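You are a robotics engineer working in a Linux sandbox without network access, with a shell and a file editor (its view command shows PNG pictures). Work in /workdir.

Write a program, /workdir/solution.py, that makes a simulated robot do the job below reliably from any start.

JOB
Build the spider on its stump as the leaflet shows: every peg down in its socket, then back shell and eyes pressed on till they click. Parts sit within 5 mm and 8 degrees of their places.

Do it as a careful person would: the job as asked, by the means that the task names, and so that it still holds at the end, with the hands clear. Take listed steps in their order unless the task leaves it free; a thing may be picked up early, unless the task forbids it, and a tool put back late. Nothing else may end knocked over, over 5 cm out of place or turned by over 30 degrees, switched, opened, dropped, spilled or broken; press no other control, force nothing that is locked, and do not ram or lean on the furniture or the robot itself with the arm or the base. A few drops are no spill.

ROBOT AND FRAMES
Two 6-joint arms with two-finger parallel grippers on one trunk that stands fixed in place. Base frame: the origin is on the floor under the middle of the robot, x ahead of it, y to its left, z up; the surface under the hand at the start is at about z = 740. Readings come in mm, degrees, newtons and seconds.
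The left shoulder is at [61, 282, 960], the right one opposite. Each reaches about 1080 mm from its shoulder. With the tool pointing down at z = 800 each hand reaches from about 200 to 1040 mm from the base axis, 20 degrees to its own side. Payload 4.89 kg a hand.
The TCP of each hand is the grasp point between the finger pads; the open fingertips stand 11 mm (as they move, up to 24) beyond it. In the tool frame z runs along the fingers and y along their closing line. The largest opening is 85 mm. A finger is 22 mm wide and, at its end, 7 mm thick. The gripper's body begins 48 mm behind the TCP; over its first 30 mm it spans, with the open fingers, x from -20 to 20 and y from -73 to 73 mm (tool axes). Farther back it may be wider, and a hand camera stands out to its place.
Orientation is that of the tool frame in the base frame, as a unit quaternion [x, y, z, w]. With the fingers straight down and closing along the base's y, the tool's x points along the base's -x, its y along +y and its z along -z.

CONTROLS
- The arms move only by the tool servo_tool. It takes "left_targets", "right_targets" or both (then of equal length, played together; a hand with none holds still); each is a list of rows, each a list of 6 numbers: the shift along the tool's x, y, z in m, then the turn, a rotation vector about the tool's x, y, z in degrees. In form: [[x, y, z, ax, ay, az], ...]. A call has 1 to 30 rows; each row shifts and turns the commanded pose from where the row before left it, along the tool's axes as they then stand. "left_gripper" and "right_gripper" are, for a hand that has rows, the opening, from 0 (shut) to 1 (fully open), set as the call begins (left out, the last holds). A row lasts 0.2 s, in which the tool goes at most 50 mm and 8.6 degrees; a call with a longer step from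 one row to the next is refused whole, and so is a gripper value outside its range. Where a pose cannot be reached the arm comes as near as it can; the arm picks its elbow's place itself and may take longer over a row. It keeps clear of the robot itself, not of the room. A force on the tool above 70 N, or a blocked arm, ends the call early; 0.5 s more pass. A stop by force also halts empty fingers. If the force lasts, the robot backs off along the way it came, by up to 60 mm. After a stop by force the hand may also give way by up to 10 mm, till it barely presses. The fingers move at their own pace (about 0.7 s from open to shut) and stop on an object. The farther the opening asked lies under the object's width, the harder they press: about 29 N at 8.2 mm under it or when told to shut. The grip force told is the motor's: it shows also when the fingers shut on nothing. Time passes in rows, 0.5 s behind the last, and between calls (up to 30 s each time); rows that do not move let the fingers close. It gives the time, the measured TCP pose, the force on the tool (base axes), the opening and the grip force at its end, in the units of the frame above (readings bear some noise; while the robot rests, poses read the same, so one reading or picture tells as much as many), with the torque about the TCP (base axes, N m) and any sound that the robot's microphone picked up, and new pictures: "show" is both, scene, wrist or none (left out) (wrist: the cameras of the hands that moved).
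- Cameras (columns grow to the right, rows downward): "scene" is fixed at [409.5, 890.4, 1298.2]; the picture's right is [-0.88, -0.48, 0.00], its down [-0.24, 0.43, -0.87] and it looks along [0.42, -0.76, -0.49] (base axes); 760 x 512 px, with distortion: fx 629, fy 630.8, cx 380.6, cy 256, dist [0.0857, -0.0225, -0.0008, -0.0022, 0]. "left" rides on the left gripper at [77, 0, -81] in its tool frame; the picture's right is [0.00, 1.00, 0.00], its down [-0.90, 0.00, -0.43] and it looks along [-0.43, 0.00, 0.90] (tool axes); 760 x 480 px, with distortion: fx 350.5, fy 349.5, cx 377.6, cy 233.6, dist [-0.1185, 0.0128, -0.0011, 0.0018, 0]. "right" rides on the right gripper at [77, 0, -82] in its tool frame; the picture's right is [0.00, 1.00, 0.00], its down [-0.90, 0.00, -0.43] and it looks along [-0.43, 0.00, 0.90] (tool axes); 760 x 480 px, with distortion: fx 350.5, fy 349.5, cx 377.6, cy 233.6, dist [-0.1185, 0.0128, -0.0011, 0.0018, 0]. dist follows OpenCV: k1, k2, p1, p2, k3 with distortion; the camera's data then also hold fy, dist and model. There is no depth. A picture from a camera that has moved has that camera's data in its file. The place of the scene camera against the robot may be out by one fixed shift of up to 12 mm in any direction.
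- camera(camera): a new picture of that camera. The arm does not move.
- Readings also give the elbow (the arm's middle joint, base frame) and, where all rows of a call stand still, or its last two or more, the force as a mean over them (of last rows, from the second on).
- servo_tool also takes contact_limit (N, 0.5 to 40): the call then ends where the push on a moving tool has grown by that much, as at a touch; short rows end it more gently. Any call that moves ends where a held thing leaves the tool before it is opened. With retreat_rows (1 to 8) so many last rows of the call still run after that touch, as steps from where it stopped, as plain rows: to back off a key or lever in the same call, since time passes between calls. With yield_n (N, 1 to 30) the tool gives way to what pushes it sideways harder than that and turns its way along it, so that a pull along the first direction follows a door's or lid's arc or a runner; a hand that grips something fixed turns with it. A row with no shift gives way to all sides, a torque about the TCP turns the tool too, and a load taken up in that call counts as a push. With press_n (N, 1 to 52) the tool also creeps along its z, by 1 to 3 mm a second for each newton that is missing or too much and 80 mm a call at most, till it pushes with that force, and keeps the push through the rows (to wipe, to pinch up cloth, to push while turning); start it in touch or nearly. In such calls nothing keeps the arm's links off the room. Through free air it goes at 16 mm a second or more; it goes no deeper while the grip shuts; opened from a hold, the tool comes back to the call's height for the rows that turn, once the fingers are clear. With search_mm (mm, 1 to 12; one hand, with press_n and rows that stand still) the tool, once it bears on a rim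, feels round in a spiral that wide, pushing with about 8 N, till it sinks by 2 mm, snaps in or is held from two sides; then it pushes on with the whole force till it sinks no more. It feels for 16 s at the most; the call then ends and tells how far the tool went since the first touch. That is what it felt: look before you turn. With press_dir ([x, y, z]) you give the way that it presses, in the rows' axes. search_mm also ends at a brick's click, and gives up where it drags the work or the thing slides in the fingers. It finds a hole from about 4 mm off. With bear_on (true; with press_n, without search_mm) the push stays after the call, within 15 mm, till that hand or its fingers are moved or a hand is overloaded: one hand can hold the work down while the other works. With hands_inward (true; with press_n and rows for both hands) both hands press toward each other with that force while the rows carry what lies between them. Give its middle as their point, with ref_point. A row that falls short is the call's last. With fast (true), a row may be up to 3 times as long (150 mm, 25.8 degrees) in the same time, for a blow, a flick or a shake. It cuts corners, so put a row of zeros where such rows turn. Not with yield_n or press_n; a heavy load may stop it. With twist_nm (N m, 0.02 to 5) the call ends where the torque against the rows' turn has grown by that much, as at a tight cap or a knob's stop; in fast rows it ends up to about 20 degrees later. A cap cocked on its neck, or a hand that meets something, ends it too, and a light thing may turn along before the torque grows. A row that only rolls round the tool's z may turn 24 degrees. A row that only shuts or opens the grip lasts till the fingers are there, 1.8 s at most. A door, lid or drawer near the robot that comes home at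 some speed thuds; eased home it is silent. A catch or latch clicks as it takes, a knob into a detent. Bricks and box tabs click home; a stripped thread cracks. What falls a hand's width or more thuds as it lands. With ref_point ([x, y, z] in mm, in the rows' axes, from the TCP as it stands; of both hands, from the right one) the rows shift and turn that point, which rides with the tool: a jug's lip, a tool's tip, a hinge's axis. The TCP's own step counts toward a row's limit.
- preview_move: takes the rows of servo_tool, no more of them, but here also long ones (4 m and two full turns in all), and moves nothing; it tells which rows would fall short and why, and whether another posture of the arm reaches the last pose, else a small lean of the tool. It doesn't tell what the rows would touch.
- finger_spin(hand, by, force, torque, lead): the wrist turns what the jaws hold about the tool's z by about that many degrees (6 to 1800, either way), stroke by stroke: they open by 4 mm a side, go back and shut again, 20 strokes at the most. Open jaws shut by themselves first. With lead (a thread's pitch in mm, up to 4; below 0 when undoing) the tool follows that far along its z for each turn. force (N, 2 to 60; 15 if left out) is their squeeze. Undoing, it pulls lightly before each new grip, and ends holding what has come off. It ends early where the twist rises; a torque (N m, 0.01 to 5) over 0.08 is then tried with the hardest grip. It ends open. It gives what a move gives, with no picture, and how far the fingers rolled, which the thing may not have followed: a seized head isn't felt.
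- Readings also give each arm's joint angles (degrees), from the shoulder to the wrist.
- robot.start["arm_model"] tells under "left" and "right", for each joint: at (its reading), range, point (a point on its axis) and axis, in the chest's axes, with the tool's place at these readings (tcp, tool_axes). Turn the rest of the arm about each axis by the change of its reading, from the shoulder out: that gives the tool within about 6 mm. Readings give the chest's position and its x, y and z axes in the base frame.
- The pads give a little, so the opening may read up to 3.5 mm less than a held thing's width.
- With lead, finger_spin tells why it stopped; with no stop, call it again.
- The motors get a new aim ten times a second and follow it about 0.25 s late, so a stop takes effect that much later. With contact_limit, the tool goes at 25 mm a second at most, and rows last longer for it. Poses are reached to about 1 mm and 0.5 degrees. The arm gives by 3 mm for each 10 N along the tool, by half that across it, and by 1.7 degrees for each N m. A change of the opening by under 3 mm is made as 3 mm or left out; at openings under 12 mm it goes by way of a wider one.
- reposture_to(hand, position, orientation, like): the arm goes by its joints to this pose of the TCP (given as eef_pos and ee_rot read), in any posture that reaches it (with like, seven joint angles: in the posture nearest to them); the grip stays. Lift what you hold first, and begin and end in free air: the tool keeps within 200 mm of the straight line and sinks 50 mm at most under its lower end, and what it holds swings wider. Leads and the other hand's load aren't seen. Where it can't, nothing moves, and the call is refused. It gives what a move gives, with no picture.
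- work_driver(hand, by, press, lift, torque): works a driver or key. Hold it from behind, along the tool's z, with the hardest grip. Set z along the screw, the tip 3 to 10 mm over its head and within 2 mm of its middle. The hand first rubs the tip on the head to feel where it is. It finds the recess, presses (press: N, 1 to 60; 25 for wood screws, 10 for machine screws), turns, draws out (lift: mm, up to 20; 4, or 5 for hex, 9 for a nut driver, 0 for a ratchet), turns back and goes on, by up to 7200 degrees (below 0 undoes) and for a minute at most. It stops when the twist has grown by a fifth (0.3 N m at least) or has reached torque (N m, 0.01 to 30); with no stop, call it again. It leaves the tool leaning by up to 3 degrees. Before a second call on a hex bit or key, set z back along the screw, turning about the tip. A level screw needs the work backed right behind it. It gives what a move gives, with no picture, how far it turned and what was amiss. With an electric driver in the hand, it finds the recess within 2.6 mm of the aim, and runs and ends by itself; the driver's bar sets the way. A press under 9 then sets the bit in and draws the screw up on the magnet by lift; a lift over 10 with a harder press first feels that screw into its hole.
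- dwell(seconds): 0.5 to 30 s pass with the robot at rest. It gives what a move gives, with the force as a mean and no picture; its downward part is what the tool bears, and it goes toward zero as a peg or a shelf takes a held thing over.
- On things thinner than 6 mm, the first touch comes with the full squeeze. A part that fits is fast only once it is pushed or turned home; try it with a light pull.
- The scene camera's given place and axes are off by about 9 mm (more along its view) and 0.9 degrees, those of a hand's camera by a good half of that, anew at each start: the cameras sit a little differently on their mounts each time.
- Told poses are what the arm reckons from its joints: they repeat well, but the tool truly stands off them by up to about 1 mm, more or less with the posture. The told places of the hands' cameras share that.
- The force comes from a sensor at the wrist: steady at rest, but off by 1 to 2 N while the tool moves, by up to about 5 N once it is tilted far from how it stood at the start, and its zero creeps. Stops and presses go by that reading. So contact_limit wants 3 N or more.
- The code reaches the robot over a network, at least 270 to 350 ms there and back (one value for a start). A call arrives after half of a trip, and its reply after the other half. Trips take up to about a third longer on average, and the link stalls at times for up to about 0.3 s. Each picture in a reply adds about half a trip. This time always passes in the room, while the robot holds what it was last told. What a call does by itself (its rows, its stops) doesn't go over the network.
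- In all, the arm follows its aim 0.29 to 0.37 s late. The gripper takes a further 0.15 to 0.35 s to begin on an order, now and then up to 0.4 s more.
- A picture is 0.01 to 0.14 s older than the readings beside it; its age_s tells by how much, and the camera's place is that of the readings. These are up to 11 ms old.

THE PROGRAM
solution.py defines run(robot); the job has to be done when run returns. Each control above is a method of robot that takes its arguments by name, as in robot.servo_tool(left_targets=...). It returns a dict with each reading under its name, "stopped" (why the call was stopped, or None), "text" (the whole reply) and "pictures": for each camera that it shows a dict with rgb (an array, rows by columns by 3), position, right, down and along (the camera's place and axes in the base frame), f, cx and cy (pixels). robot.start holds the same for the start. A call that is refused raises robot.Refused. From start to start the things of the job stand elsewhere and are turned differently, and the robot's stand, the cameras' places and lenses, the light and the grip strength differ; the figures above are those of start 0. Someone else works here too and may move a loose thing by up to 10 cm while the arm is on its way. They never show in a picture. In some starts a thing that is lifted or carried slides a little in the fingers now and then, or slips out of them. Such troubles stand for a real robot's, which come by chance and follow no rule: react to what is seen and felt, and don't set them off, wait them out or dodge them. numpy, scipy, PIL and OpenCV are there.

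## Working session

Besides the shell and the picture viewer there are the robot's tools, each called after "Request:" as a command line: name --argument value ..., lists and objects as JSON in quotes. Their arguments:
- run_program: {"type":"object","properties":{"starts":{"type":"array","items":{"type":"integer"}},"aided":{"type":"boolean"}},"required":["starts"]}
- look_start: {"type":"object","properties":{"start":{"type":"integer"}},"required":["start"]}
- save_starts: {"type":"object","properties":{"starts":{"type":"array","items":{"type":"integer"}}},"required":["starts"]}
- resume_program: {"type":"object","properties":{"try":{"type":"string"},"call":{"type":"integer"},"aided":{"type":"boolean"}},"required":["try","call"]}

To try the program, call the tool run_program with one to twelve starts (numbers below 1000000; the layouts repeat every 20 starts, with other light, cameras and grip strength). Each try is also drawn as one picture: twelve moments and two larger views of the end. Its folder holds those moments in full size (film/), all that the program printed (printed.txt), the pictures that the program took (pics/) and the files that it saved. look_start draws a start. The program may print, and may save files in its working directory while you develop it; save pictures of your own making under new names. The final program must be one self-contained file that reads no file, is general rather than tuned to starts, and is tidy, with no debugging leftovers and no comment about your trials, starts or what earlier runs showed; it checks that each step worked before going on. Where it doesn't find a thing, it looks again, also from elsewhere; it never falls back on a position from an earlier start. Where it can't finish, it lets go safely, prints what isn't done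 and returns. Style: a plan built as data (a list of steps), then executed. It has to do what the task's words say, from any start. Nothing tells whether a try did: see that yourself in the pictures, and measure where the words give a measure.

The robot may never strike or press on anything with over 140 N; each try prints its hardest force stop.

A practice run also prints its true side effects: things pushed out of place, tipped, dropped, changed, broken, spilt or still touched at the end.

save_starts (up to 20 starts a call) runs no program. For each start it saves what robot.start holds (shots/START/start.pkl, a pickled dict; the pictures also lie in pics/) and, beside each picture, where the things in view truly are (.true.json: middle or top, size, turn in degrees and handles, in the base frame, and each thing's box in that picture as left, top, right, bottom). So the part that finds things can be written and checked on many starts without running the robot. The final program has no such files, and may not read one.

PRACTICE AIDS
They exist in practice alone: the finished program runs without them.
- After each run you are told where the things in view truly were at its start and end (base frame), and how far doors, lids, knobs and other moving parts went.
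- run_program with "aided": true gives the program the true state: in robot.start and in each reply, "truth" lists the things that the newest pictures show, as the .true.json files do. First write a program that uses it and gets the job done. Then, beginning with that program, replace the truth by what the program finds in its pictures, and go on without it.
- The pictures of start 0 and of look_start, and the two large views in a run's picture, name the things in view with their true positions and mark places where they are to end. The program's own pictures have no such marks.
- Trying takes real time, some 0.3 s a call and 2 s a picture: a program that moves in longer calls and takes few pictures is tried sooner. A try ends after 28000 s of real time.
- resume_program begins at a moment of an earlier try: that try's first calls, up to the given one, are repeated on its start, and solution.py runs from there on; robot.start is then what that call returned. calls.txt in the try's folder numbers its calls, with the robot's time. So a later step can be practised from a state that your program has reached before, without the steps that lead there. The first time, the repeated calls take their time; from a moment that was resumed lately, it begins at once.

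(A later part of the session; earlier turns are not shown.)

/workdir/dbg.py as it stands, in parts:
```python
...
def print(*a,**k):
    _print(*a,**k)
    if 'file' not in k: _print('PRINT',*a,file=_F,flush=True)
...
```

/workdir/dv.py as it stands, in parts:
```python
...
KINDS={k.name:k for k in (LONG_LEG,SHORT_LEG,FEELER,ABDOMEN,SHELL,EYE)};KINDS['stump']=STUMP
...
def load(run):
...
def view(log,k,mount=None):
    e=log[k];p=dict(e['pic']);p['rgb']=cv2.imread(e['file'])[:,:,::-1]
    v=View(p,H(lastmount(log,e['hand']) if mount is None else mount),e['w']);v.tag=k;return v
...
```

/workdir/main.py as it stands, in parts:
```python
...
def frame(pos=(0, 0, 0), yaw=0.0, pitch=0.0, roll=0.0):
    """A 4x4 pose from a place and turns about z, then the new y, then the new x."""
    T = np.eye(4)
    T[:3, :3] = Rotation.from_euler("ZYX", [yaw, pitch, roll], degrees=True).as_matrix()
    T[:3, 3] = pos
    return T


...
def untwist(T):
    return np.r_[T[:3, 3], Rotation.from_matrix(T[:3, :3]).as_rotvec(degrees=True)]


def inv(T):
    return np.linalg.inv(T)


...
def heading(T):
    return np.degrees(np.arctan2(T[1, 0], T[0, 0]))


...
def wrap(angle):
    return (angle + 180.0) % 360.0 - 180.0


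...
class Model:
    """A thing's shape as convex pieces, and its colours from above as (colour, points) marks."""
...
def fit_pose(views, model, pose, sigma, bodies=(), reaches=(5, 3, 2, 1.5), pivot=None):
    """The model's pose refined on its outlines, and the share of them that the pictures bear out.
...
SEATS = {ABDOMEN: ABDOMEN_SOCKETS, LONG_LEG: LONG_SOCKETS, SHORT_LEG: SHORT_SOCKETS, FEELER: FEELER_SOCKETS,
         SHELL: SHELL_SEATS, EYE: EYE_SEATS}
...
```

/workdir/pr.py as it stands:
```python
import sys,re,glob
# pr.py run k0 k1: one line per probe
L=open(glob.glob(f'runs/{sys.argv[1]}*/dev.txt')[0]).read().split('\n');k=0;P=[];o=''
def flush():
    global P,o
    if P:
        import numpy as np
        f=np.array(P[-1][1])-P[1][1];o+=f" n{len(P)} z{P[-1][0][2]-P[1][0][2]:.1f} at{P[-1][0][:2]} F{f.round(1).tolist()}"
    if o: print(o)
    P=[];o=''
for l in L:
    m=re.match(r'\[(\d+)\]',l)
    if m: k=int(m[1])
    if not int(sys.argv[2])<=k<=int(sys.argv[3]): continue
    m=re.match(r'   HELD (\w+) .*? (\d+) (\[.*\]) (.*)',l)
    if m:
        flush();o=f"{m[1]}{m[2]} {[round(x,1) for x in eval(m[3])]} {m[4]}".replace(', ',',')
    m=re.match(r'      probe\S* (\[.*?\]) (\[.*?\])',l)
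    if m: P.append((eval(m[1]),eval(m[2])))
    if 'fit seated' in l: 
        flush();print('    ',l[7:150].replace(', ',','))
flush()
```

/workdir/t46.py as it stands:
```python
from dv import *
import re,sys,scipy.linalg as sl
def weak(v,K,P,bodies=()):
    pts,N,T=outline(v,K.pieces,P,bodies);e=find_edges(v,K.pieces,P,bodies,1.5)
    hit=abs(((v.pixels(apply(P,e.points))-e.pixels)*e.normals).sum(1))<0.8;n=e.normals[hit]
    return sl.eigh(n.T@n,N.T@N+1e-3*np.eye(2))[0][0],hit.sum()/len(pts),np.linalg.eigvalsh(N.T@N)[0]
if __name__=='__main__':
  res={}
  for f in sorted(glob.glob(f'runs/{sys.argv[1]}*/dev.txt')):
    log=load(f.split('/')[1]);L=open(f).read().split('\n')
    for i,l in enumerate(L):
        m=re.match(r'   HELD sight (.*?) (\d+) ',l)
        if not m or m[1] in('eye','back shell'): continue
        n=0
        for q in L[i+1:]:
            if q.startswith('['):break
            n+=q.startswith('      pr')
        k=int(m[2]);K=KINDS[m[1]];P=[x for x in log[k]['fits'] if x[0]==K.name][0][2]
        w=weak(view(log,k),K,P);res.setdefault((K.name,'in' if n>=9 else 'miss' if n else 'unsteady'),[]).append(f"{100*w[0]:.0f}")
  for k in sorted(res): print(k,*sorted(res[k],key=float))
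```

Request:
run_program --starts '[44,45,46,47,48,49,51,52]'

```text
start 44: the program ran to its end; ended at 2136 s after 818 calls; force stops 0; side effects: none; picture: runs/018_start44/film.png
truly, at the start (base frame, mm): long spider leg middle [832.0, 396.0, 783.0], turned 0.0 degrees; long spider leg middle [832.0, 486.0, 783.0], turned 0.0 degrees; long spider leg middle [832.0, -144.0, 783.0], turned 0.0 degrees; long spider leg middle [832.0, -234.0, 783.0], turned 0.0 degrees; short spider leg middle [823.0, 351.0, 779.0], turned 0.0 degrees; short spider leg middle [823.0, 441.0, 779.0], turned 0.0 degrees; short spider leg middle [823.0, -99.0, 779.0], turned 0.0 degrees; short spider leg middle [823.0, -189.0, 779.0], turned 0.0 degrees; spider feeler middle [803.0, 306.0, 775.0], turned 0.0 degrees; spider feeler middle [803.0, -54.0, 775.0], turned 0.0 degrees; spider abdomen middle [824.0, 556.0, 794.0], turned 0.0 degrees; back shell middle [685.0, -85.0, 755.0], turned -69.0 degrees; spider eye middle [875.0, -358.0, 748.0], turned 151.0 degrees; spider eye middle [1097.0, -310.0, 748.0], turned -64.0 degrees
truly, at the end (base frame, mm): long spider leg middle [764.0, 70.0, 783.0], turned -138.0 degrees; long spider leg middle [764.0, 181.0, 783.0], turned 138.0 degrees; long spider leg middle [886.0, 181.0, 783.0], turned 42.0 degrees; long spider leg middle [886.0, 71.0, 783.0], turned -42.0 degrees; short spider leg middle [845.0, 196.0, 779.0], turned 74.0 degrees; short spider leg middle [805.0, 196.0, 779.0], turned 106.0 degrees; short spider leg middle [845.0, 55.0, 779.0], turned -74.0 degrees; short spider leg middle [805.0, 55.0, 779.0], turned -106.0 degrees; spider feeler middle [730.0, 106.0, 775.0], turned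 -174.0 degrees; spider feeler middle [730.0, 145.0, 775.0], turned 174.0 degrees; spider abdomen middle [891.0, 126.0, 792.0], turned 0.0 degrees; back shell middle [825.0, 126.0, 804.0], turned -69.0 degrees; spider eye middle [779.0, 138.0, 807.0], turned -149.0 degrees; spider eye middle [779.0, 113.0, 807.0], turned -141.0 degrees; clip box middle [658.0, -723.0, 754.0], turned -86.0 degrees; shipping label middle [765.0, -708.0, 815.0], turned -90.0 degrees
Trying again: the left arm fell short of its goal.
Trying again: the long leg would not go into its socket.
The spider is built.

start 45: the program ran to its end; ended at 1310 s after 509 calls; force stops 0; side effects: none; picture: runs/018_start45/film.png
truly, at the start (base frame, mm): long spider leg middle [832.0, 296.0, 783.0], turned 0.0 degrees; long spider leg middle [832.0, 386.0, 783.0], turned 0.0 degrees; long spider leg middle [832.0, -244.0, 783.0], turned 0.0 degrees; long spider leg middle [832.0, -334.0, 783.0], turned 0.0 degrees; short spider leg middle [823.0, 251.0, 779.0], turned 0.0 degrees; short spider leg middle [823.0, 341.0, 779.0], turned 0.0 degrees; short spider leg middle [823.0, -199.0, 779.0], turned 0.0 degrees; short spider leg middle [823.0, -289.0, 779.0], turned 0.0 degrees; spider feeler middle [803.0, 206.0, 775.0], turned 0.0 degrees; spider feeler middle [803.0, -154.0, 775.0], turned 0.0 degrees; spider abdomen middle [824.0, 456.0, 794.0], turned 0.0 degrees; back shell middle [731.0, -443.0, 755.0], turned 73.0 degrees; spider eye middle [741.0, -327.0, 748.0], turned -69.0 degrees; spider eye middle [946.0, -311.0, 748.0], turned -149.0 degrees
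truly, at the end (base frame, mm): long spider leg middle [886.0, 81.0, 783.0], turned 42.0 degrees; long spider leg middle [764.0, -29.0, 783.0], turned -138.0 degrees; long spider leg middle [886.0, -29.0, 783.0], turned -42.0 degrees; long spider leg middle [764.0, 80.0, 783.0], turned 138.0 degrees; short spider leg middle [805.0, 96.0, 779.0], turned 106.0 degrees; short spider leg middle [845.0, 96.0, 779.0], turned 74.0 degrees; short spider leg middle [805.0, -45.0, 779.0], turned -106.0 degrees; short spider leg middle [845.0, -45.0, 779.0], turned -74.0 degrees; spider feeler middle [730.0, 7.0, 775.0], turned -174.0 degrees; spider feeler middle [730.0, 45.0, 775.0], turned 174.0 degrees; spider abdomen middle [891.0, 26.0, 793.0], turned 0.0 degrees; back shell middle [825.0, 26.0, 804.0], turned 43.0 degrees; spider eye middle [779.0, 38.0, 807.0], turned 7.0 degrees; spider eye middle [779.0, 13.0, 807.0], turned 128.0 degrees
The spider is built.

start 46: the program ran to its end; ended at 1027 s after 396 calls; force stops 0; side effects: none; picture: runs/018_start46/film.png
truly, at the start (base frame, mm): long spider leg middle [832.0, 346.0, 783.0], turned 0.0 degrees; long spider leg middle [832.0, 436.0, 783.0], turned 0.0 degrees; long spider leg middle [832.0, -194.0, 783.0], turned 0.0 degrees; long spider leg middle [832.0, -284.0, 783.0], turned 0.0 degrees; short spider leg middle [823.0, 301.0, 779.0], turned 0.0 degrees; short spider leg middle [823.0, 391.0, 779.0], turned 0.0 degrees; short spider leg middle [823.0, -149.0, 779.0], turned 0.0 degrees; short spider leg middle [823.0, -239.0, 779.0], turned 0.0 degrees; spider feeler middle [803.0, 256.0, 775.0], turned 0.0 degrees; spider feeler middle [803.0, -104.0, 775.0],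 turned 0.0 degrees; spider abdomen middle [824.0, 506.0, 794.0], turned 0.0 degrees; back shell middle [754.0, -417.0, 755.0], turned -90.0 degrees; spider eye middle [622.0, -254.0, 748.0], turned -163.0 degrees; spider eye middle [958.0, -212.0, 748.0], turned 13.0 degrees
truly, at the end (base frame, mm): long spider leg middle [886.0, 21.0, 783.0], turned -42.0 degrees; long spider leg middle [886.0, 131.0, 783.0], turned 42.0 degrees; long spider leg middle [764.0, 21.0, 783.0], turned -138.0 degrees; long spider leg middle [764.0, 131.0, 783.0], turned 138.0 degrees; short spider leg middle [805.0, 146.0, 779.0], turned 106.0 degrees; short spider leg middle [845.0, 146.0, 779.0], turned 74.0 degrees; short spider leg middle [804.0, 6.0, 779.0], turned -106.0 degrees; short spider leg middle [845.0, 6.0, 779.0], turned -74.0 degrees; spider feeler middle [730.0, 57.0, 775.0], turned -174.0 degrees; spider feeler middle [730.0, 96.0, 775.0], turned 174.0 degrees; spider abdomen middle [891.0, 76.0, 793.0], turned 0.0 degrees; back shell middle [825.0, 76.0, 804.0], turned -88.0 degrees; spider eye middle [779.0, 89.0, 807.0], turned -84.0 degrees; spider eye middle [779.0, 64.0, 807.0], turned -77.0 degrees; shipping label middle [765.0, -758.0, 815.0], turned -90.0 degrees; clip box middle [658.0, -773.0, 754.0], turned -86.0 degrees
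The spider is built.

start 47: the program ran to its end; ended at 966 s after 399 calls; force stops 0; side effects: none; picture: runs/018_start47/film.png
truly, at the start (base frame, mm): long spider leg middle [832.0, 346.0, 783.0], turned 0.0 degrees; long spider leg middle [832.0, 436.0, 783.0], turned 0.0 degrees; long spider leg middle [832.0, -194.0, 783.0], turned 0.0 degrees; long spider leg middle [832.0, -284.0, 783.0], turned 0.0 degrees; short spider leg middle [823.0, 301.0, 779.0], turned 0.0 degrees; short spider leg middle [823.0, 391.0, 779.0], turned 0.0 degrees; short spider leg middle [823.0, -149.0, 779.0], turned 0.0 degrees; short spider leg middle [823.0, -239.0, 779.0], turned 0.0 degrees; spider feeler middle [803.0, 256.0, 775.0], turned 0.0 degrees; spider feeler middle [803.0, -104.0, 775.0], turned 0.0 degrees; spider abdomen middle [824.0, 506.0, 794.0], turned 0.0 degrees; back shell middle [644.0, -152.0, 755.0], turned -36.0 degrees; spider eye middle [770.0, -410.0, 748.0], turned -171.0 degrees; spider eye middle [993.0, -254.0, 748.0], turned -142.0 degrees
truly, at the end (base frame, mm): long spider leg middle [886.0, 21.0, 783.0], turned -42.0 degrees; long spider leg middle [886.0, 130.0, 783.0], turned 42.0 degrees; long spider leg middle [764.0, 21.0, 783.0], turned -138.0 degrees; long spider leg middle [764.0, 131.0, 783.0], turned 138.0 degrees; short spider leg middle [805.0, 146.0, 779.0], turned 106.0 degrees; short spider leg middle [845.0, 146.0, 779.0], turned 74.0 degrees; short spider leg middle [845.0, 5.0, 779.0], turned -74.0 degrees; short spider leg middle [805.0, 5.0, 779.0], turned -106.0 degrees; spider feeler middle [730.0, 56.0, 775.0], turned -174.0 degrees; spider feeler middle [730.0, 95.0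, 775.0], turned 174.0 degrees; spider abdomen middle [891.0, 76.0, 793.0], turned 0.0 degrees; back shell middle [825.0, 76.0, 804.0], turned -36.0 degrees; spider eye middle [779.0, 88.0, 807.0], turned -95.0 degrees; spider eye middle [779.0, 63.0, 807.0], turned 143.0 degrees; shipping label middle [765.0, -758.0, 815.0], turned -90.0 degrees; clip box middle [658.0, -773.0, 754.0], turned -86.0 degrees
The spider is built.

start 48: the program ran to its end; ended at 922 s after 381 calls; force stops 0; side effects: none; picture: runs/018_start48/film.png
truly, at the start (base frame, mm): long spider leg middle [832.0, 296.0, 783.0], turned 0.0 degrees; long spider leg middle [832.0, 386.0, 783.0], turned 0.0 degrees; long spider leg middle [832.0, -244.0, 783.0], turned 0.0 degrees; long spider leg middle [832.0, -334.0, 783.0], turned 0.0 degrees; short spider leg middle [823.0, 251.0, 779.0], turned 0.0 degrees; short spider leg middle [823.0, 341.0, 779.0], turned 0.0 degrees; short spider leg middle [823.0, -199.0, 779.0], turned 0.0 degrees; short spider leg middle [823.0, -289.0, 779.0], turned 0.0 degrees; spider feeler middle [803.0, 206.0, 775.0], turned 0.0 degrees; spider feeler middle [803.0, -154.0, 775.0], turned 0.0 degrees; spider abdomen middle [824.0, 456.0, 794.0], turned 0.0 degrees; back shell middle [902.0, -505.0, 755.0], turned 135.0 degrees; spider eye middle [945.0, -364.0, 748.0], turned -104.0 degrees; spider eye middle [872.0, -162.0, 748.0], turned 160.0 degrees
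truly, at the end (base frame, mm): long spider leg middle [886.0, 81.0, 783.0], turned 42.0 degrees; long spider leg middle [764.0, -29.0, 783.0], turned -138.0 degrees; long spider leg middle [764.0, 81.0, 783.0], turned 138.0 degrees; long spider leg middle [886.0, -29.0, 783.0], turned -43.0 degrees; short spider leg middle [845.0, 96.0, 779.0], turned 74.0 degrees; short spider leg middle [805.0, 96.0, 779.0], turned 106.0 degrees; short spider leg middle [804.0, -44.0, 779.0], turned -106.0 degrees; short spider leg middle [845.0, -44.0, 779.0], turned -74.0 degrees; spider feeler middle [730.0, 7.0, 775.0], turned -174.0 degrees; spider feeler middle [730.0, 46.0, 775.0], turned 174.0 degrees; spider abdomen middle [891.0, 26.0, 793.0], turned 0.0 degrees; back shell middle [825.0, 26.0, 804.0], turned 134.0 degrees; spider eye middle [779.0, 38.0, 807.0], turned -32.0 degrees; spider eye middle [779.0, 14.0, 807.0], turned 83.0 degrees
The spider is built.

start 49: the program ran to its end; ended at 1157 s after 499 calls; force stops 0; side effects: none; picture: runs/018_start49/film.png
truly, at the start (base frame, mm): long spider leg middle [832.0, 396.0, 783.0], turned 0.0 degrees; long spider leg middle [832.0, 486.0, 783.0], turned 0.0 degrees; long spider leg middle [832.0, -144.0, 783.0], turned 0.0 degrees; long spider leg middle [832.0, -234.0, 783.0], turned 0.0 degrees; short spider leg middle [823.0, 351.0, 779.0], turned 0.0 degrees; short spider leg middle [823.0, 441.0, 779.0], turned 0.0 degrees; short spider leg middle [823.0, -99.0, 779.0], turned 0.0 degrees; short spider leg middle [823.0, -189.0, 779.0], turned 0.0 degrees; spider feeler middle [803.0, 306.0, 775.0], turned 0.0 degrees; spider feeler middle [803.0, -54.0, 775.0],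 turned 0.0 degrees; spider abdomen middle [824.0, 556.0, 794.0], turned 0.0 degrees; back shell middle [924.0, -354.0, 755.0], turned -149.0 degrees; spider eye middle [752.0, -294.0, 748.0], turned -159.0 degrees; spider eye middle [644.0, -120.0, 748.0], turned -68.0 degrees
truly, at the end (base frame, mm): long spider leg middle [886.0, 181.0, 783.0], turned 42.0 degrees; long spider leg middle [764.0, 181.0, 783.0], turned 138.0 degrees; long spider leg middle [886.0, 70.0, 783.0], turned -42.0 degrees; long spider leg middle [764.0, 70.0, 783.0], turned -138.0 degrees; short spider leg middle [805.0, 196.0, 779.0], turned 106.0 degrees; short spider leg middle [845.0, 196.0, 779.0], turned 74.0 degrees; short spider leg middle [845.0, 55.0, 779.0], turned -74.0 degrees; short spider leg middle [805.0, 55.0, 779.0], turned -106.0 degrees; spider feeler middle [730.0, 106.0, 775.0], turned -174.0 degrees; spider feeler middle [730.0, 145.0, 775.0], turned 174.0 degrees; spider abdomen middle [891.0, 126.0, 793.0], turned 0.0 degrees; back shell middle [825.0, 126.0, 804.0], turned -149.0 degrees; spider eye middle [779.0, 138.0, 807.0], turned -143.0 degrees; spider eye middle [779.0, 113.0, 807.0], turned -143.0 degrees; clip box middle [658.0, -723.0, 754.0], turned -86.0 degrees; shipping label middle [765.0, -708.0, 815.0], turned -90.0 degrees
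The spider is built.

start 51: the program ran to its end; ended at 1046 s after 420 calls; force stops 0; side effects: none; picture: runs/018_start51/film.png
truly, at the start (base frame, mm): long spider leg middle [832.0, 346.0, 783.0], turned 0.0 degrees; long spider leg middle [832.0, 436.0, 783.0], turned 0.0 degrees; long spider leg middle [832.0, -194.0, 783.0], turned 0.0 degrees; long spider leg middle [832.0, -284.0, 783.0], turned 0.0 degrees; short spider leg middle [823.0, 301.0, 779.0], turned 0.0 degrees; short spider leg middle [823.0, 391.0, 779.0], turned 0.0 degrees; short spider leg middle [823.0, -149.0, 779.0], turned 0.0 degrees; short spider leg middle [823.0, -239.0, 779.0], turned 0.0 degrees; spider feeler middle [803.0, 256.0, 775.0], turned 0.0 degrees; spider feeler middle [803.0, -104.0, 775.0], turned 0.0 degrees; spider abdomen middle [824.0, 506.0, 794.0], turned 0.0 degrees; back shell middle [717.0, 7.0, 755.0], turned -78.0 degrees; spider eye middle [1015.0, -336.0, 748.0], turned 165.0 degrees; spider eye middle [929.0, -226.0, 748.0], turned 26.0 degrees
truly, at the end (base frame, mm): long spider leg middle [886.0, 21.0, 783.0], turned -42.0 degrees; long spider leg middle [886.0, 131.0, 783.0], turned 42.0 degrees; long spider leg middle [764.0, 131.0, 783.0], turned 138.0 degrees; long spider leg middle [764.0, 21.0, 783.0], turned -138.0 degrees; short spider leg middle [805.0, 146.0, 779.0], turned 106.0 degrees; short spider leg middle [845.0, 146.0, 779.0], turned 74.0 degrees; short spider leg middle [845.0, 5.0, 779.0], turned -74.0 degrees; short spider leg middle [804.0, 6.0, 779.0], turned -106.0 degrees; spider feeler middle [730.0, 57.0, 775.0], turned -174.0 degrees; spider feeler middle [730.0, 96.0, 775.0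], turned 174.0 degrees; spider abdomen middle [891.0, 76.0, 793.0], turned 0.0 degrees; back shell middle [825.0, 76.0, 804.0], turned -106.0 degrees; spider eye middle [779.0, 64.0, 807.0], turned -112.0 degrees; spider eye middle [779.0, 89.0, 807.0], turned 83.0 degrees; shipping label middle [765.0, -758.0, 815.0], turned -90.0 degrees; clip box middle [658.0, -773.0, 754.0], turned -86.0 degrees
Trying again: the back shell has slipped out of the fingers.
Trying again: the eye has slid in the fingers.
The spider is built.

start 52: the program ran to its end; ended at 924 s after 400 calls; force stops 0; side effects: none; picture: runs/018_start52/film.png
truly, at the start (base frame, mm): long spider leg middle [832.0, 296.0, 783.0], turned 0.0 degrees; long spider leg middle [832.0, 386.0, 783.0], turned 0.0 degrees; long spider leg middle [832.0, -244.0, 783.0], turned 0.0 degrees; long spider leg middle [832.0, -334.0, 783.0], turned 0.0 degrees; short spider leg middle [823.0, 251.0, 779.0], turned 0.0 degrees; short spider leg middle [823.0, 341.0, 779.0], turned 0.0 degrees; short spider leg middle [823.0, -199.0, 779.0], turned 0.0 degrees; short spider leg middle [823.0, -289.0, 779.0], turned 0.0 degrees; spider feeler middle [803.0, 206.0, 775.0], turned 0.0 degrees; spider feeler middle [803.0, -154.0, 775.0], turned 0.0 degrees; spider abdomen middle [824.0, 456.0, 794.0], turned 0.0 degrees; back shell middle [907.0, -430.0, 755.0], turned -93.0 degrees; spider eye middle [654.0, -391.0, 748.0], turned 47.0 degrees; spider eye middle [976.0, -144.0, 748.0], turned -114.0 degrees
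truly, at the end (base frame, mm): long spider leg middle [764.0, 81.0, 783.0], turned 138.0 degrees; long spider leg middle [886.0, 81.0, 783.0], turned 42.0 degrees; long spider leg middle [764.0, -29.0, 783.0], turned -138.0 degrees; long spider leg middle [886.0, -29.0, 783.0], turned -42.0 degrees; short spider leg middle [805.0, 96.0, 779.0], turned 106.0 degrees; short spider leg middle [845.0, 96.0, 779.0], turned 74.0 degrees; short spider leg middle [805.0, -44.0, 779.0], turned -106.0 degrees; short spider leg middle [845.0, -44.0, 779.0], turned -74.0 degrees; spider feeler middle [730.0, 7.0, 775.0], turned -174.0 degrees; spider feeler middle [730.0, 46.0, 775.0], turned 174.0 degrees; spider abdomen middle [891.0, 26.0, 793.0], turned 0.0 degrees; back shell middle [825.0, 26.0, 804.0], turned -93.0 degrees; spider eye middle [779.0, 38.0, 807.0], turned 122.0 degrees; spider eye middle [779.0, 13.0, 807.0], turned 171.0 degrees
The spider is built.
```

```bash
cd /workdir && python3 rep.py 018 | cut -c1-900; grep -n -B4 "fell short" runs/018_start44/dev.txt | cut -c1-420 | head -8
```

```text
== 018_start44 t 2127.3 plain 23 snaps 3 
     SPOT long leg [878.79, 174.93, 760.0] 300 0.93 ([876.4, 172.7, 816.5], 1) 
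     SPOT long leg [881.72, 177.32, 795.31] 190 0.88 ([876.3, 172.8, 816.5], 1) lo43:0.88(0.1,0.5,0.3)n2 
     PRINT Trying again: the left arm fell short of its goal. 
     SPOT long leg [564.82, 6.96, 760.0] 300 0.96 ([562.3, 9.3, 746.6], 88) 
     SPOT long leg [578.6, -6.03, 745.91] 190 0.94 ([562.4, 9.4, 746.5], 88) 
     CHOICE long leg [562.38, 9.37, 746.47] tilt 88 cost 11.04 (right, 19.0, lean, 90, goal, ([576.0, -7.0, 929.0], 46), pass) 3 EX56:0.99(-2,-0,5,-0,1,-0) lo66:0.85(0.0,-0.0,0.2)n0 EX68:0.99(-1,-0,1,-0,-0,-0) lo73:0.84(0.1,-0.1,0.3)n4 lo74:0.87(0.1,-0.1,0.2)n4 lo75:0.87(0.0,-0.0,0.1)n4 lo76:0.85(-0.1,0.1,0.3)n0 EX78:0.99(-1,-0,0,-0,-0,-0) lo81:0.87(0.2,-0.2,0.2)n4 lo82:0.87(0.1,-0.1,0.4)n3 lo83:0.85(0.1,-0.1,0.2)n4 lo84:0.87(0.1,-0.1,0.0)n3 lo85:0.86(0.1,-0.1,0.0)n4 lo88:0.85(0.1,-0.1,0.1)n4 lo89:0.86(0.1,-0.1,0.1)n4 
     PRINT Trying again: the long leg would not go into its socket. 
     SPOT long leg [566.71, 6.22, 760.0] 300 0.99 ([560.1, 13.5, 746.6], 88) 
     SPOT long leg [576.26, -2.03, 745.81] 190 0.93 ([560.1, 13.6, 746.7], 88) 
     CHOICE long leg [560.11, 13.58, 746.74] tilt 88 cost 10.93 (right, 19.0, lean, 90, goal, ([576.0, -7.0, 929.0], 46), pass) 1 EX102:0.98(-1,0,4,0,1,-0) sh123:0.89(-0.3,0.2,2.0)n0 EX125:0.93(-1,-0,1,0,-3,-0) 
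     SPOT feeler [732.8, 143.95, 760.0] 300 0.78 ([731.3, 145.7, 808.5], 2) 
     SPOT feeler [732.24, 145.54, 787.54] 190 0.79 ([731.5, 145.7, 808.3], 1) 
     SPOT long leg [876.74, 171.32, 760.0] 300 0.95 ([915.1, 204.7, 746.2], 89) 
     SPOT long leg [919.48, 226.66, 745.8] 190 0.91 ([914.9, 204.7, 746.3], 88) 
     CHOICE long leg [914.92, 204.71, 746.26] tilt 88 cost 22.76 (left, 10.8, lean, 90, goal, False, ) 0 
     SPOT long leg [593.89, -18.94, 760.0] 300 0.97 ([594.3, -20.7, 745.9], 88) 
     SPOT long leg [580.64, -3.0, 745.23] 190 0.92 ([594.1, -20.7, 745.9], 89) 
     CHOICE long leg [594.14, -20.67, 745.9] tilt 89 cost 13.35 (right, 19.0, lean, 90, goal, ([607.0, 2.0, 931.0], 45), pass) 1 EX193:0.99(-1,0,1,0,-0,0) 
     CHOICE eye [1097.65, -313.87, 748.06] tilt 0 cost 6.59 (right, 14.9, lean, 45, goal, ([590.0, 0.0, 740.0], 0), ) 2 | The spider is built.
== 018_start45 t 1300.9 plain 15 snaps 3 lo31:0.73(-0.1,-0.1,-0.2)n5 lo32:0.71(-0.0,-0.1,0.1)n6 lo33:0.73(-0.1,-0.1,0.8)n0 EX35:0.97(-1,-0,-0,0,-1,0) lo36:0.71(0.2,-0.1,-0.1)n6 lo37:0.69(-0.0,0.0,0.6)n7 lo38:0.69(0.0,0.1,0.2)n7 lo39:0.66(0.0,0.2,0.2)n7 lo40:0.65(-0.0,0.1,0.2)n7 lo41:0.65(-0.0,0.2,0.1)n0 EX43:0.97(1,-0,-2,0,6,-0) lo59:0.69(-0.1,-0.1,-0.1)n5 lo60:0.66(-0.0,0.0,0.0)n5 lo61:0.68(0.0,-0.0,0.2)n0 EX63:0.98(-2,0,0,0,-1,0) 
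     SPOT feeler [733.32, 6.24, 760.0] 300 0.71 ([732.2, 6.4, 808.6], 2) 
     SPOT feeler [733.01, 6.63, 787.64] 190 0.75 ([732.4, 6.6, 808.4], 1) 
      call 456 1168.9 push<press ['the right tool went since the first touch: [-1.1, 0.3, 0.1]'] [824.4, 25.6, 827.7] [12.6, 8.0, 1.5] 25.5
     
      call 495 1268.8 push<press ['the right tool went since the first touch: [-0.2, -0.7, 0.0]', 'stopped in row 3 (right hand): it sank and bears again, or is held from two sides; the commanded pose 
     | The spider is built.
== 018_start46 t 1016.8 plain 14 snaps 3 lo31:0.48(0.0,0.0,-0.0)n0 EX33:0.98(-1,-0,-7,-0,1,-0) fe74:0.78(-0.4,-0.3,1.2)n3 fe80:0.54(-0.7,-0.6,-0.2)n0 EX82:0.91(1,0,-2,0,1,-0) 
      call 360 929.3 push<press ['the left tool went since the first touch: [-1.2, 0.6, -4.3]', 'stopped in row 3 (left hand): it sank and bears again, or is held from two sides; the commanded pose is 
     | The spider is built.
== 018_start47 t 956.9 plain 14 snaps 3 sh57:0.53(-0.4,-0.1,1.9)n0 EX59:0.97(1,-0,-7,0,-1,-0) sh65:0.85(-0.1,0.3,0.3)n4 fe81:0.50(0.0,0.0,0.0)n0 EX83:0.89(0,-0,-3,0,1,-0) fe84:0.78(0.2,0.0,0.2)n4 
      call 346 832.2 push<press ['the left tool went since the first touch: [-1.2, 0.4, 0.3]', 'stopped in row 3 (left hand): it sank and bears again, or is held from two sides; the commanded pose is n
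     | The spider is built.
== 018_start48 t 912.8 plain 14 snaps 3 lo42:0.81(0.5,0.3,0.5)n4 
      call 326 786.8 push<press ['the right tool went since the first touch: [0.0, -0.4, -4.9]', 'stopped in row 3 (right hand): it sank and bears again, or is held from two sides; the commanded pose i
     | The spider is built.
== 018_start49 t 1148.5 plain 14 snaps 3 lo30:0.87(-0.0,0.1,-0.2)n3 lo31:0.56(-0.1,-0.1,0.4)n0 EX33:0.97(1,-0,-4,0,4,0) lo39:0.78(-0.0,-0.1,-0.3)n6 lo40:0.79(-0.0,-0.0,-0.1)n6 lo41:0.75(-0.1,-0.1,0.2)n0 EX43:0.98(-1,-0,2,0,1,-0) lo44:0.76(0.1,-0.1,-0.6)n4 lo45:0.53(0.1,-0.0,-0.2)n0 EX47:0.98(-0,-0,-6,0,2,-0) 
     SPOT long leg [879.78, 77.99, 760.0] 300 0.91 ([877.8, 79.9, 815.8], 1) 
     SPOT long leg [882.99, 75.09, 794.56] 190 0.86 ([877.7, 79.8, 815.9], 1) lo61:0.78(0.0,-0.1,-0.2)n5 lo62:0.73(0.0,-0.0,-0.1)n5 lo63:0.74(0.0,-0.0,-0.0)n0 EX65:0.97(-1,-0,0,0,0,-0) lo71:0.82(0.0,0.2,-0.2)n4 lo77:0.68(0.1,-0.0,0.5)n4 sh88:0.85(-0.9,-0.9,1.0)n10 sh98:0.89(-0.5,0.5,0.2)n4 
      call 444 1021.0 push<press ['the right tool went since the first touch: [-0.9, 0.0, -5.0]', 'stopped in row 3 (right hand): it sank and bears again, or is held from two sides; the commanded pose 
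     | The spider is built.
== 018_start51 t 1036.8 plain 14 snaps 3 
     CHOICE back shell [714.84, 5.63, 759.44] tilt 0 cost 0.67 (left, 25.6, lean, 0, goal, ([590.0, 0.0, 740.0], 0), ) 3 
     PRINT Trying again: the back shell has slipped out of the fingers. 
     SPOT back shell [590.01, 0.46, 760.0] 300 0.85 ([592.5, -0.9, 759.7], 1) 
     SPOT back shell [592.48, -0.8, 748.28] 190 0.82 ([592.3, -0.6, 759.8], 0) lo51:0.78(0.2,0.2,0.1)n4 lo57:0.89(0.2,0.2,0.1)n4 
      call 350 848.5 push<press ['the left tool went since the first touch: [-1.2, 0.4, 0.4]', 'stopped in row 3 (left hand): it sank and bears again, or is held from two sides; the commanded pose is n
     ey100:0.84(0.2,1.6,0.3)n0 
     PRINT Trying again: the eye has slid in the fingers. 
      call 385 952.2 push<press ['the left tool went since the first touch: [0.9, 0.6, 0.1]', 'stopped in row 3 (left hand): it sank and bears again, or is held from two sides; the commanded pose is no
     
      call 404 1001.4 push<press ['the right tool went since the first touch: [0.4, 1.5, 0.3]', 'stopped in row 3 (right hand): it sank and bears again, or is held from two sides; the commanded pose is
     | The spider is built.
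== 018_start52 t 914.7 plain 14 snaps 3 lo32:0.80(0.0,-0.0,-0.1)n5 lo43:0.87(0.1,0.4,0.3)n5 fe79:0.66(0.1,0.2,0.5)n4 
      call 364 836.0 push<press ['the right tool went since the first touch: [-0.9, -0.6, -4.1]', 'stopped in row 3 (right hand): it sank and bears again, or is held from two sides; the commanded pose 
     
      call 384 882.0 push<press ['the right tool went since the first touch: [-0.5, -0.6, 0.2]', 'stopped in row 3 (right hand): it sank and bears again, or is held from two sides; the commanded pose i
     | The spider is built.
105-   fit sight<place_peg stump [43] d [-0.19, 0.14, -0.0, -0.0, 0.0, -0.01] s 0.99 at [824.6, 126.7, 782.8]
106-   HELD sight long leg 43 [0.11, 0.07, 0.45, -0.06, 0.32, -0.07] 0.88
107-      probe<place_peg [875.3, 169.1, 844.5] [-10.3, -8.8, 21.1] 10.5
108-      probe<place_peg [875.8, 168.8, 844.1] [-15.3, -16.6, 40.8] 10.7
109:PRINT Trying again: the left arm fell short of its goal.
```

```bash
cd /workdir && python3 pr.py 018_start44 28 33 | cut -c1-130; echo; python3 pr.py 018_start45 28 46 | cut -c1-130;  grep -h -B5 "^\[.*look_round<seek" runs/018_start4[459]/dev.txt | grep "seated<place" | cut -c1-130
```

```text
sight30 [-0.0,-0.0,-0.0,0.1,0.2,-0.1] 0.79 n10 z-13.6 at[876.7, 173.2] F[0.3, -0.1, -0.4]
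     seated<probe long leg [31] d [0.37,-0.06,0.04,0.12,0.29,-0.08] s 0.76 at [847.6,147.1,782.9]
     seated<probe long leg [31] d [-0.2,-0.09,-1.19,0.14,1.02,-0.03] s 0.65 at [847.1,146.6,787.7]
     seated<probe long leg [31] d [-0.13,-0.43,0.1,-0.3,-0.4,0.64] s 0.4 at [847.5,146.4,794.5]
     seated<place_peg long leg [32] d [0.55,-0.09,-0.16,0.28,0.2,-0.09] s 0.76 at [847.7,147.1,782.7]
     seated<place_peg long leg [32] d [-0.26,-0.16,-2.46,-0.16,2.34,-0.2] s 0.77 at [847.0,146.4,786.4]
     seated<place_peg long leg [32] d [-0.26,-0.28,-0.45,0.2,0.22,0.45] s 0.55 at [847.2,146.4,793.9]

     seated<place_peg abdomen [28] d [0.8,0.43,0.59,-0.06,2.75,-0.01] s 0.8 at [857.3,26.0,783.0]
     seated<place_peg abdomen [28] d [0.81,0.43,-4.79,-0.07,-0.07,-0.01] s 0.83 at [857.0,26.0,783.6]
     seated<place_peg abdomen [28] d [0.31,0.25,-1.02,-0.31,0.66,0.07] s 0.13 at [856.7,25.8,792.9]
sight31 [-0.1,-0.0,-0.1,0.0,-0.2,0.1] 0.73 n5 z-3.2 at[877.3, 72.5] F[1.8, 1.0, 3.4]
sight32 [-0.0,-0.0,-0.1,0.0,0.1,0.1] 0.71 n6 z-3.6 at[877.8, 72.1] F[2.1, 1.9, 4.2]
sight33 [-0.1,-0.1,-0.1,-0.0,0.8,-0.0] 0.73
inspect35 [-1.2,-0.1,-0.3,0.1,-0.8,0.0] 0.97
sight36 [0.2,0.0,-0.1,0.0,-0.1,0.0] 0.71 n6 z-5.7 at[876.9, 72.5] F[1.3, 1.4, 2.6]
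sight37 [-0.0,-0.0,0.0,-0.0,0.6,0.1] 0.69 n7 z-6.8 at[878.8, 73.7] F[2.1, 1.3, 4.0]
sight38 [0.0,0.0,0.1,0.0,0.2,0.1] 0.69 n7 z-7.0 at[877.2, 72.0] F[1.7, 1.6, 3.4]
sight39 [0.0,0.0,0.2,0.0,0.2,0.1] 0.66 n7 z-6.3 at[877.7, 73.2] F[1.2, 0.8, 3.0]
sight40 [-0.0,0.0,0.1,0.0,0.2,-0.0] 0.65 n7 z-7.3 at[878.6, 72.1] F[1.1, -0.3, 2.4]
sight41 [-0.0,0.0,0.2,0.0,0.1,0.0] 0.65
inspect43 [0.6,-0.1,-2.1,0.1,5.8,-0.1] 0.97
sight44 [0.0,0.0,0.0,0.0,0.4,0.0] 0.79 n10 z-13.8 at[876.9, 72.0] F[-0.4, -0.5, -0.1]
     seated<probe long leg [45] d [0.7,0.26,0.32,-0.02,0.59,-0.12] s 0.79 at [848.4,46.5,782.8]
     seated<probe long leg [45] d [0.42,0.23,-0.52,-0.06,0.66,-0.04] s 0.72 at [848.2,46.3,788.0]
     seated<probe long leg [45] d [0.28,0.23,0.34,-0.06,-0.31,-0.08] s 0.43 at [848.2,46.2,794.3]
     seated<place_peg long leg [46] d [0.72,0.17,-0.09,0.39,-0.16,0.01] s 0.75 at [848.5,46.5,782.4]
     seated<place_peg long leg [46] d [0.77,0.07,0.56,0.09,1.05,0.12] s 0.54 at [848.6,46.5,789.0]
     seated<place_peg long leg [46] d [0.06,-0.02,-1.56,0.09,1.58,0.54] s 0.57 at [848.0,45.8,792.5]
   fit seated<place_peg long leg [32] d [0.55, -0.09, -0.16, 0.28, 0.2, -0.09] s 0.76 at [847.7, 147.1, 782.7]
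   fit seated<place_peg long leg [32] d [-0.26, -0.16, -2.46, -0.16, 2.34, -0.2] s 0.77 at [847.0, 146.4, 786.4]
   fit seated<place_peg long leg [32] d [-0.26, -0.28, -0.45, 0.2, 0.22, 0.45] s 0.55 at [847.2, 146.4, 793.9]
   fit seated<place_peg feeler [143] d [0.4, 0.04, 0.36, -0.23, 0.82, 0.05] s 0.86 at [753.2, 141.8, 782.8]
   fit seated<place_peg feeler [143] d [-1.24, 0.18, -1.86, 0.06, -1.37, -0.06] s 0.86 at [755.0, 141.5, 786.7]
   fit seated<place_peg feeler [143] d [-0.68, -0.27, -1.42, -0.91, 1.3, 0.01] s 0.41 at [754.5, 142.0, 792.7]
   fit seated<place_peg feeler [96] d [0.35, 0.21, 0.36, -0.23, 0.04, -0.26] s 0.7 at [753.6, 8.8, 782.8]
   fit seated<place_peg feeler [96] d [-1.28, 0.09, -1.57, -1.32, -1.71, 0.15] s 0.7 at [755.3, 9.1, 787.0]
   fit seated<place_peg feeler [96] d [-0.83, -0.06, -1.01, -0.82, 0.9, 0.32] s 0.43 at [754.8, 9.2, 793.0]
   fit seated<place_peg long leg [50] d [0.65, 0.1, 0.02, 0.32, 0.07, -0.03] s 0.87 at [849.0, 106.0, 782.1]
   fit seated<place_peg long leg [50] d [-0.32, 0.13, -2.99, 0.07, 2.66, -0.29] s 0.92 at [848.1, 106.8, 785.2]
   fit seated<place_peg long leg [50] d [0.1, 0.22, -0.14, 0.56, 0.11, 0.07] s 0.55 at [848.6, 106.5, 793.5]
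```

```bash
cd /workdir && cat > t51.py <<'E'
from t46 import *
for f in sorted(glob.glob(f'runs/{sys.argv[1]}*/dev.txt')):
    log=load(f.split('/')[1]);L=open(f).read().split('\n');out=[];first=False
    for i,l in enumerate(L):
        if l.startswith('CHOICE'): first=True
        m=re.match(r'   HELD sight (.*?) (\d+) ',l)
        if not m or not first: continue
        first=False
        if m[1]!=sys.argv[2]: continue
        P_=[]
        for q in L[i+1:]:
            if q.startswith('['):break
            mm=re.match(r'      probe\S* (\[.*?\]) (\[.*?\])',q)
            if mm: P_.append((eval(mm[1]),eval(mm[2])))
        if len(P_)<3: continue
        k=int(m[2]);K=KINDS[m[1]];v=view(log,k);P=[x for x in log[k]['fits'] if x[0]==K.name][0][2];S=[x for x in log[k]['fits'] if x[0]=='stump'][0][2]
        R=fit_pose([v],Model(K.pieces[:2]),P,(1,.5,0,0,0,0),[(K.pieces[2:],P)],(4,2,1.5),K.hold);d=untwist(inv(P)@R.pose)
        seat=min([S@s for s in SEATS[K]],key=lambda s:abs(wrap(heading(s)-heading(P))))
        tool=seat@frame((.25,0,0))@inv(P)@v.tool
        bias=v.tool[:3,3]*0;land=np.array(P_[min(3,len(P_)-1)][0])-tool[:3,3];land=seat[:3,:3].T@land;F=seat[:3,:3].T@(np.array(P_[-1][1])-P_[1][1])
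        out.append(f"{'ok' if len(P_)>=9 else 'MISS'+str(len(P_))} {log[k]['hand'][0]}{heading(seat):.0f} r({d[0]:.1f},{d[1]:.1f}) L({land[0]:.1f},{land[1]:.1f})"+(f" F({F[0]:.1f},{F[1]:.1f})" if len(P_)<9 else '')+';')
    print(f.split('/')[1][4:],*out)
E
python3 t51.py '01[58]' "long leg"
```

```text
start20 ok l42 r(-0.3,-0.0) L(0.3,-0.4); MISS5 l-42 r(-0.1,-0.0) L(-0.6,1.1) F(1.8,-0.5); ok l138 r(-0.2,0.0) L(-0.1,-0.2); ok r-138 r(-0.1,0.0) L(-0.1,0.1);
start21 MISS7 l42 r(-0.0,0.0) L(0.3,-0.1) F(-2.1,0.5); MISS5 r-42 r(-0.1,-0.0) L(0.1,0.1) F(1.7,-0.6); ok l138 r(-0.0,-0.0) L(0.8,-0.0); ok r-138 r(0.1,0.1) L(0.3,0.3);
start22 ok r42 r(0.0,-0.0) L(-0.2,-0.0); ok r-42 r(0.0,-0.0) L(0.6,0.2); ok l138 r(-0.6,0.0) L(0.6,0.6); ok l-138 r(0.0,0.0) L(0.1,-0.2);
start23 ok r42 r(-0.0,0.0) L(0.3,-0.3); ok r-42 r(0.0,-0.0) L(-0.3,-0.4); ok l138 r(-0.1,-0.0) L(-0.2,0.0); ok l-138 r(0.1,0.0) L(0.1,-0.1);
start30 MISS4 l42 r(-0.1,-0.0) L(0.8,2.0) F(0.8,0.2); ok r-42 r(0.0,-0.0) L(1.0,-0.0); MISS5 l138 r(-0.1,-0.0) L(-0.6,-0.1) F(-0.2,0.1); ok r-138 r(-0.4,0.0) L(0.2,0.3);
start33 ok l42 r(-0.0,-0.0) L(0.5,-0.2); ok r-42 r(0.0,-0.0) L(-0.1,0.3); ok l138 r(-0.1,-0.0) L(-0.2,-0.2); ok r-138 r(0.2,0.0) L(-0.6,0.0);
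start35 ok l138 r(0.4,0.0) L(0.1,0.4); ok r-138 r(0.0,0.0) L(0.2,-0.2);
start36 ok l42 r(0.0,-0.0) L(0.2,0.0); ok l-42 r(-0.3,-0.0) L(-0.3,0.0); ok r138 r(-0.0,-0.1) L(0.1,-0.1); ok r-138 r(0.1,-0.0) L(0.4,-0.3);
start44 ok l42 r(-0.0,0.0) L(0.2,0.1); ok l138 r(0.4,-0.0) L(0.4,-0.1); ok l42 r(-0.0,-0.0) L(-0.1,0.3); ok l-138 r(0.2,0.0) L(-0.4,-0.1); ok r42 r(-0.0,0.0) L(0.7,-0.0); ok l-42 r(-0.3,-0.0) L(0.4,0.2); ok l42 r(0.0,0.0) L(0.2,-0.1);
start45 MISS5 l42 r(-0.6,0.0) L(0.7,0.2) F(2.0,-0.5); ok r-42 r(-0.1,-0.0) L(0.3,0.0); ok r138 r(-0.0,-0.0) L(-0.2,-0.2); MISS5 l-138 r(-0.1,0.0) L(-0.1,0.4) F(1.6,1.3);
start46 ok l-42 r(-0.0,-0.0) L(0.1,0.3); ok r138 r(-0.0,0.0) L(-0.2,0.1); ok r-138 r(-0.0,0.0) L(-0.2,0.2);
start47 ok l42 r(-0.0,-0.0) L(0.1,-0.5); ok l-42 r(-0.5,-0.0) L(0.1,0.5); ok r138 r(0.1,0.0) L(-0.2,0.2); ok r-138 r(0.1,0.0) L(-0.3,0.1);
start48 ok l42 r(-0.2,0.0) L(-0.1,0.1); ok r-42 r(-0.1,-0.0) L(-0.3,-0.1); MISS4 r138 r(-0.0,-0.0) L(-0.1,-0.1) F(0.8,0.3); ok l-138 r(-0.1,-0.0) L(0.1,0.3);
start49 MISS3 l42 r(-0.3,0.0) L(1.3,-0.0) F(3.0,-0.8); MISS6 l-42 r(-0.0,0.0) L(-0.3,0.1) F(2.5,-0.2); MISS5 l-42 r(-0.4,-0.0) L(-0.3,-0.0) F(1.7,0.4); MISS4 l138 r(-0.2,-0.0) L(0.2,-0.3) F(-0.1,-0.1); MISS4 r-138 r(-0.7,0.0) L(-0.1,0.1) F(0.9,-0.5);
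start51 ok l42 r(0.0,0.0) L(-0.0,0.1); ok l-42 r(-0.2,-0.0) L(-0.0,-0.3); MISS4 r138 r(-0.0,-0.1) L(-0.1,-0.3) F(0.8,0.0); MISS4 r-138 r(-0.1,-0.0) L(-0.5,0.1) F(0.8,0.4);
start52 MISS5 l42 r(-0.0,-0.0) L(-0.4,0.6) F(1.4,-0.5); ok r-42 r(-0.5,-0.0) L(0.4,0.1); MISS5 l138 r(-0.1,-0.0) L(-0.4,-0.3) F(2.7,0.6); ok r-138 r(-0.0,0.1) L(-0.2,-0.0);
```

```bash
cd /workdir && for k in "short leg" feeler abdomen "long leg"; do python3 t51.py '01[5678]' "$k" | python3 -c "
import sys,re,numpy as np
D=np.array([(m[0]=='ok',float(m[1])+float(m[3]),float(m[2])+float(m[4])) for m in re.findall(r'(ok|MISS\d) \S+ r\((\S+),(\S+)\) L\((\S+?),(\S+?)\)',sys.stdin.read())])
print('$k',len(D),D[:,0].mean().round(2),'x:',*[f'{a}..{b}:{int(D[s,0].sum())}/{s.sum()}' for a,b in zip((-9,-.55,-.25,.05,.35,.65),(-.55,-.25,.05,.35,.65,9)) for s in [(D[:,1]>a)&(D[:,1]<=b)]],'|y|:',*[f'{a}:{int(D[s,0].sum())}/{s.sum()}' for a,b in zip((-1,.25,.45),(.25,.45,9)) for s in [(abs(D[:,2])>a)&(abs(D[:,2])<=b)]])"; done
```

```text
short leg 64 0.89 x: -9..-0.55:6/7 -0.55..-0.25:18/18 -0.25..0.05:22/24 0.05..0.35:8/11 0.35..0.65:3/3 0.65..9:0/1 |y|: -1:31/33 0.25:23/24 0.45:3/7
feeler 39 0.85 x: -9..-0.55:3/4 -0.55..-0.25:6/7 -0.25..0.05:18/20 0.05..0.35:6/6 0.35..0.65:0/0 0.65..9:0/2 |y|: -1:16/20 0.25:9/9 0.45:8/10
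abdomen 20 0.95 x: -9..-0.55:0/0 -0.55..-0.25:1/1 -0.25..0.05:4/4 0.05..0.35:9/9 0.35..0.65:2/2 0.65..9:3/4 |y|: -1:11/11 0.25:6/6 0.45:2/3
long leg 73 0.71 x: -9..-0.55:1/6 -0.55..-0.25:9/12 -0.25..0.05:18/25 0.05..0.35:14/16 0.35..0.65:6/8 0.65..9:4/6 |y|: -1:36/46 0.25:13/20 0.45:3/7
```

```bash
cd /workdir && cat > t52.py <<'E'
from t46 import *
res={}
for f in sorted(glob.glob(f'runs/{sys.argv[1]}*/dev.txt')):
    log=load(f.split('/')[1]);L=open(f).read().split('\n')
    for i,l in enumerate(L):
        m=re.match(r'   HELD sight (.*?) (\d+) ',l)
        if not m or m[1] in('eye','back shell'): continue
        n=0
        for q in L[i+1:]:
            if q.startswith('['):break
            n+=q.startswith('      pr')
        if not n: continue
        k=int(m[2]);K=KINDS[m[1]];v=view(log,k);P=[x for x in log[k]['fits'] if x[0]==K.name][0][2]
        R=fit_pose([v],Model(K.pieces[:2]),P,(3,.5,0,0,0,0),[(K.pieces[2:],P)],(12,6,3,1.5),K.hold);d=untwist(inv(P)@R.pose)
        res.setdefault((K.name,'in' if n>=9 else 'miss'),[]).append(round(d[0],1))
for k in sorted(res): print(k,len(res[k]),*[x for x in sorted(res[k]) if abs(x)>.5])
E
python3 t52.py '01[5678]'
```

```text
('abdomen', 'in') 20 -1.3 -1.1 0.9 1.1 1.1
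('abdomen', 'miss') 1 1.1
('feeler', 'in') 48 -1.9 -0.8 0.6 1.0 1.7 1.7 1.9 2.2
('feeler', 'miss') 14 -0.9 -0.9 -0.8 -0.6 0.9 0.9 1.1 1.7 1.8 1.8
('long leg', 'in') 81 -3.6 -2.9 -2.7 -2.6 -2.6 -2.5 -0.7 0.6
('long leg', 'miss') 76 -4.5 -3.2 -3.0 -2.9 -2.9 -2.8 -2.6 -2.3 -2.1 -1.8 -1.7 -1.5 -1.5 -1.4 -1.3 -1.2 -1.2 -1.1 -1.0 -1.0 -1.0 -0.8 -0.7
('short leg', 'in') 70 -2.3 -2.1 -2.0 -1.3 -1.1 -0.7 -0.7 0.6 1.1
('short leg', 'miss') 26 -2.3 -2.0 -1.9 -1.8 -1.8 -1.7 -1.7 -1.6 -1.6 -1.6 -1.6 -1.5 -1.4 -1.4 -1.4 -1.1
```

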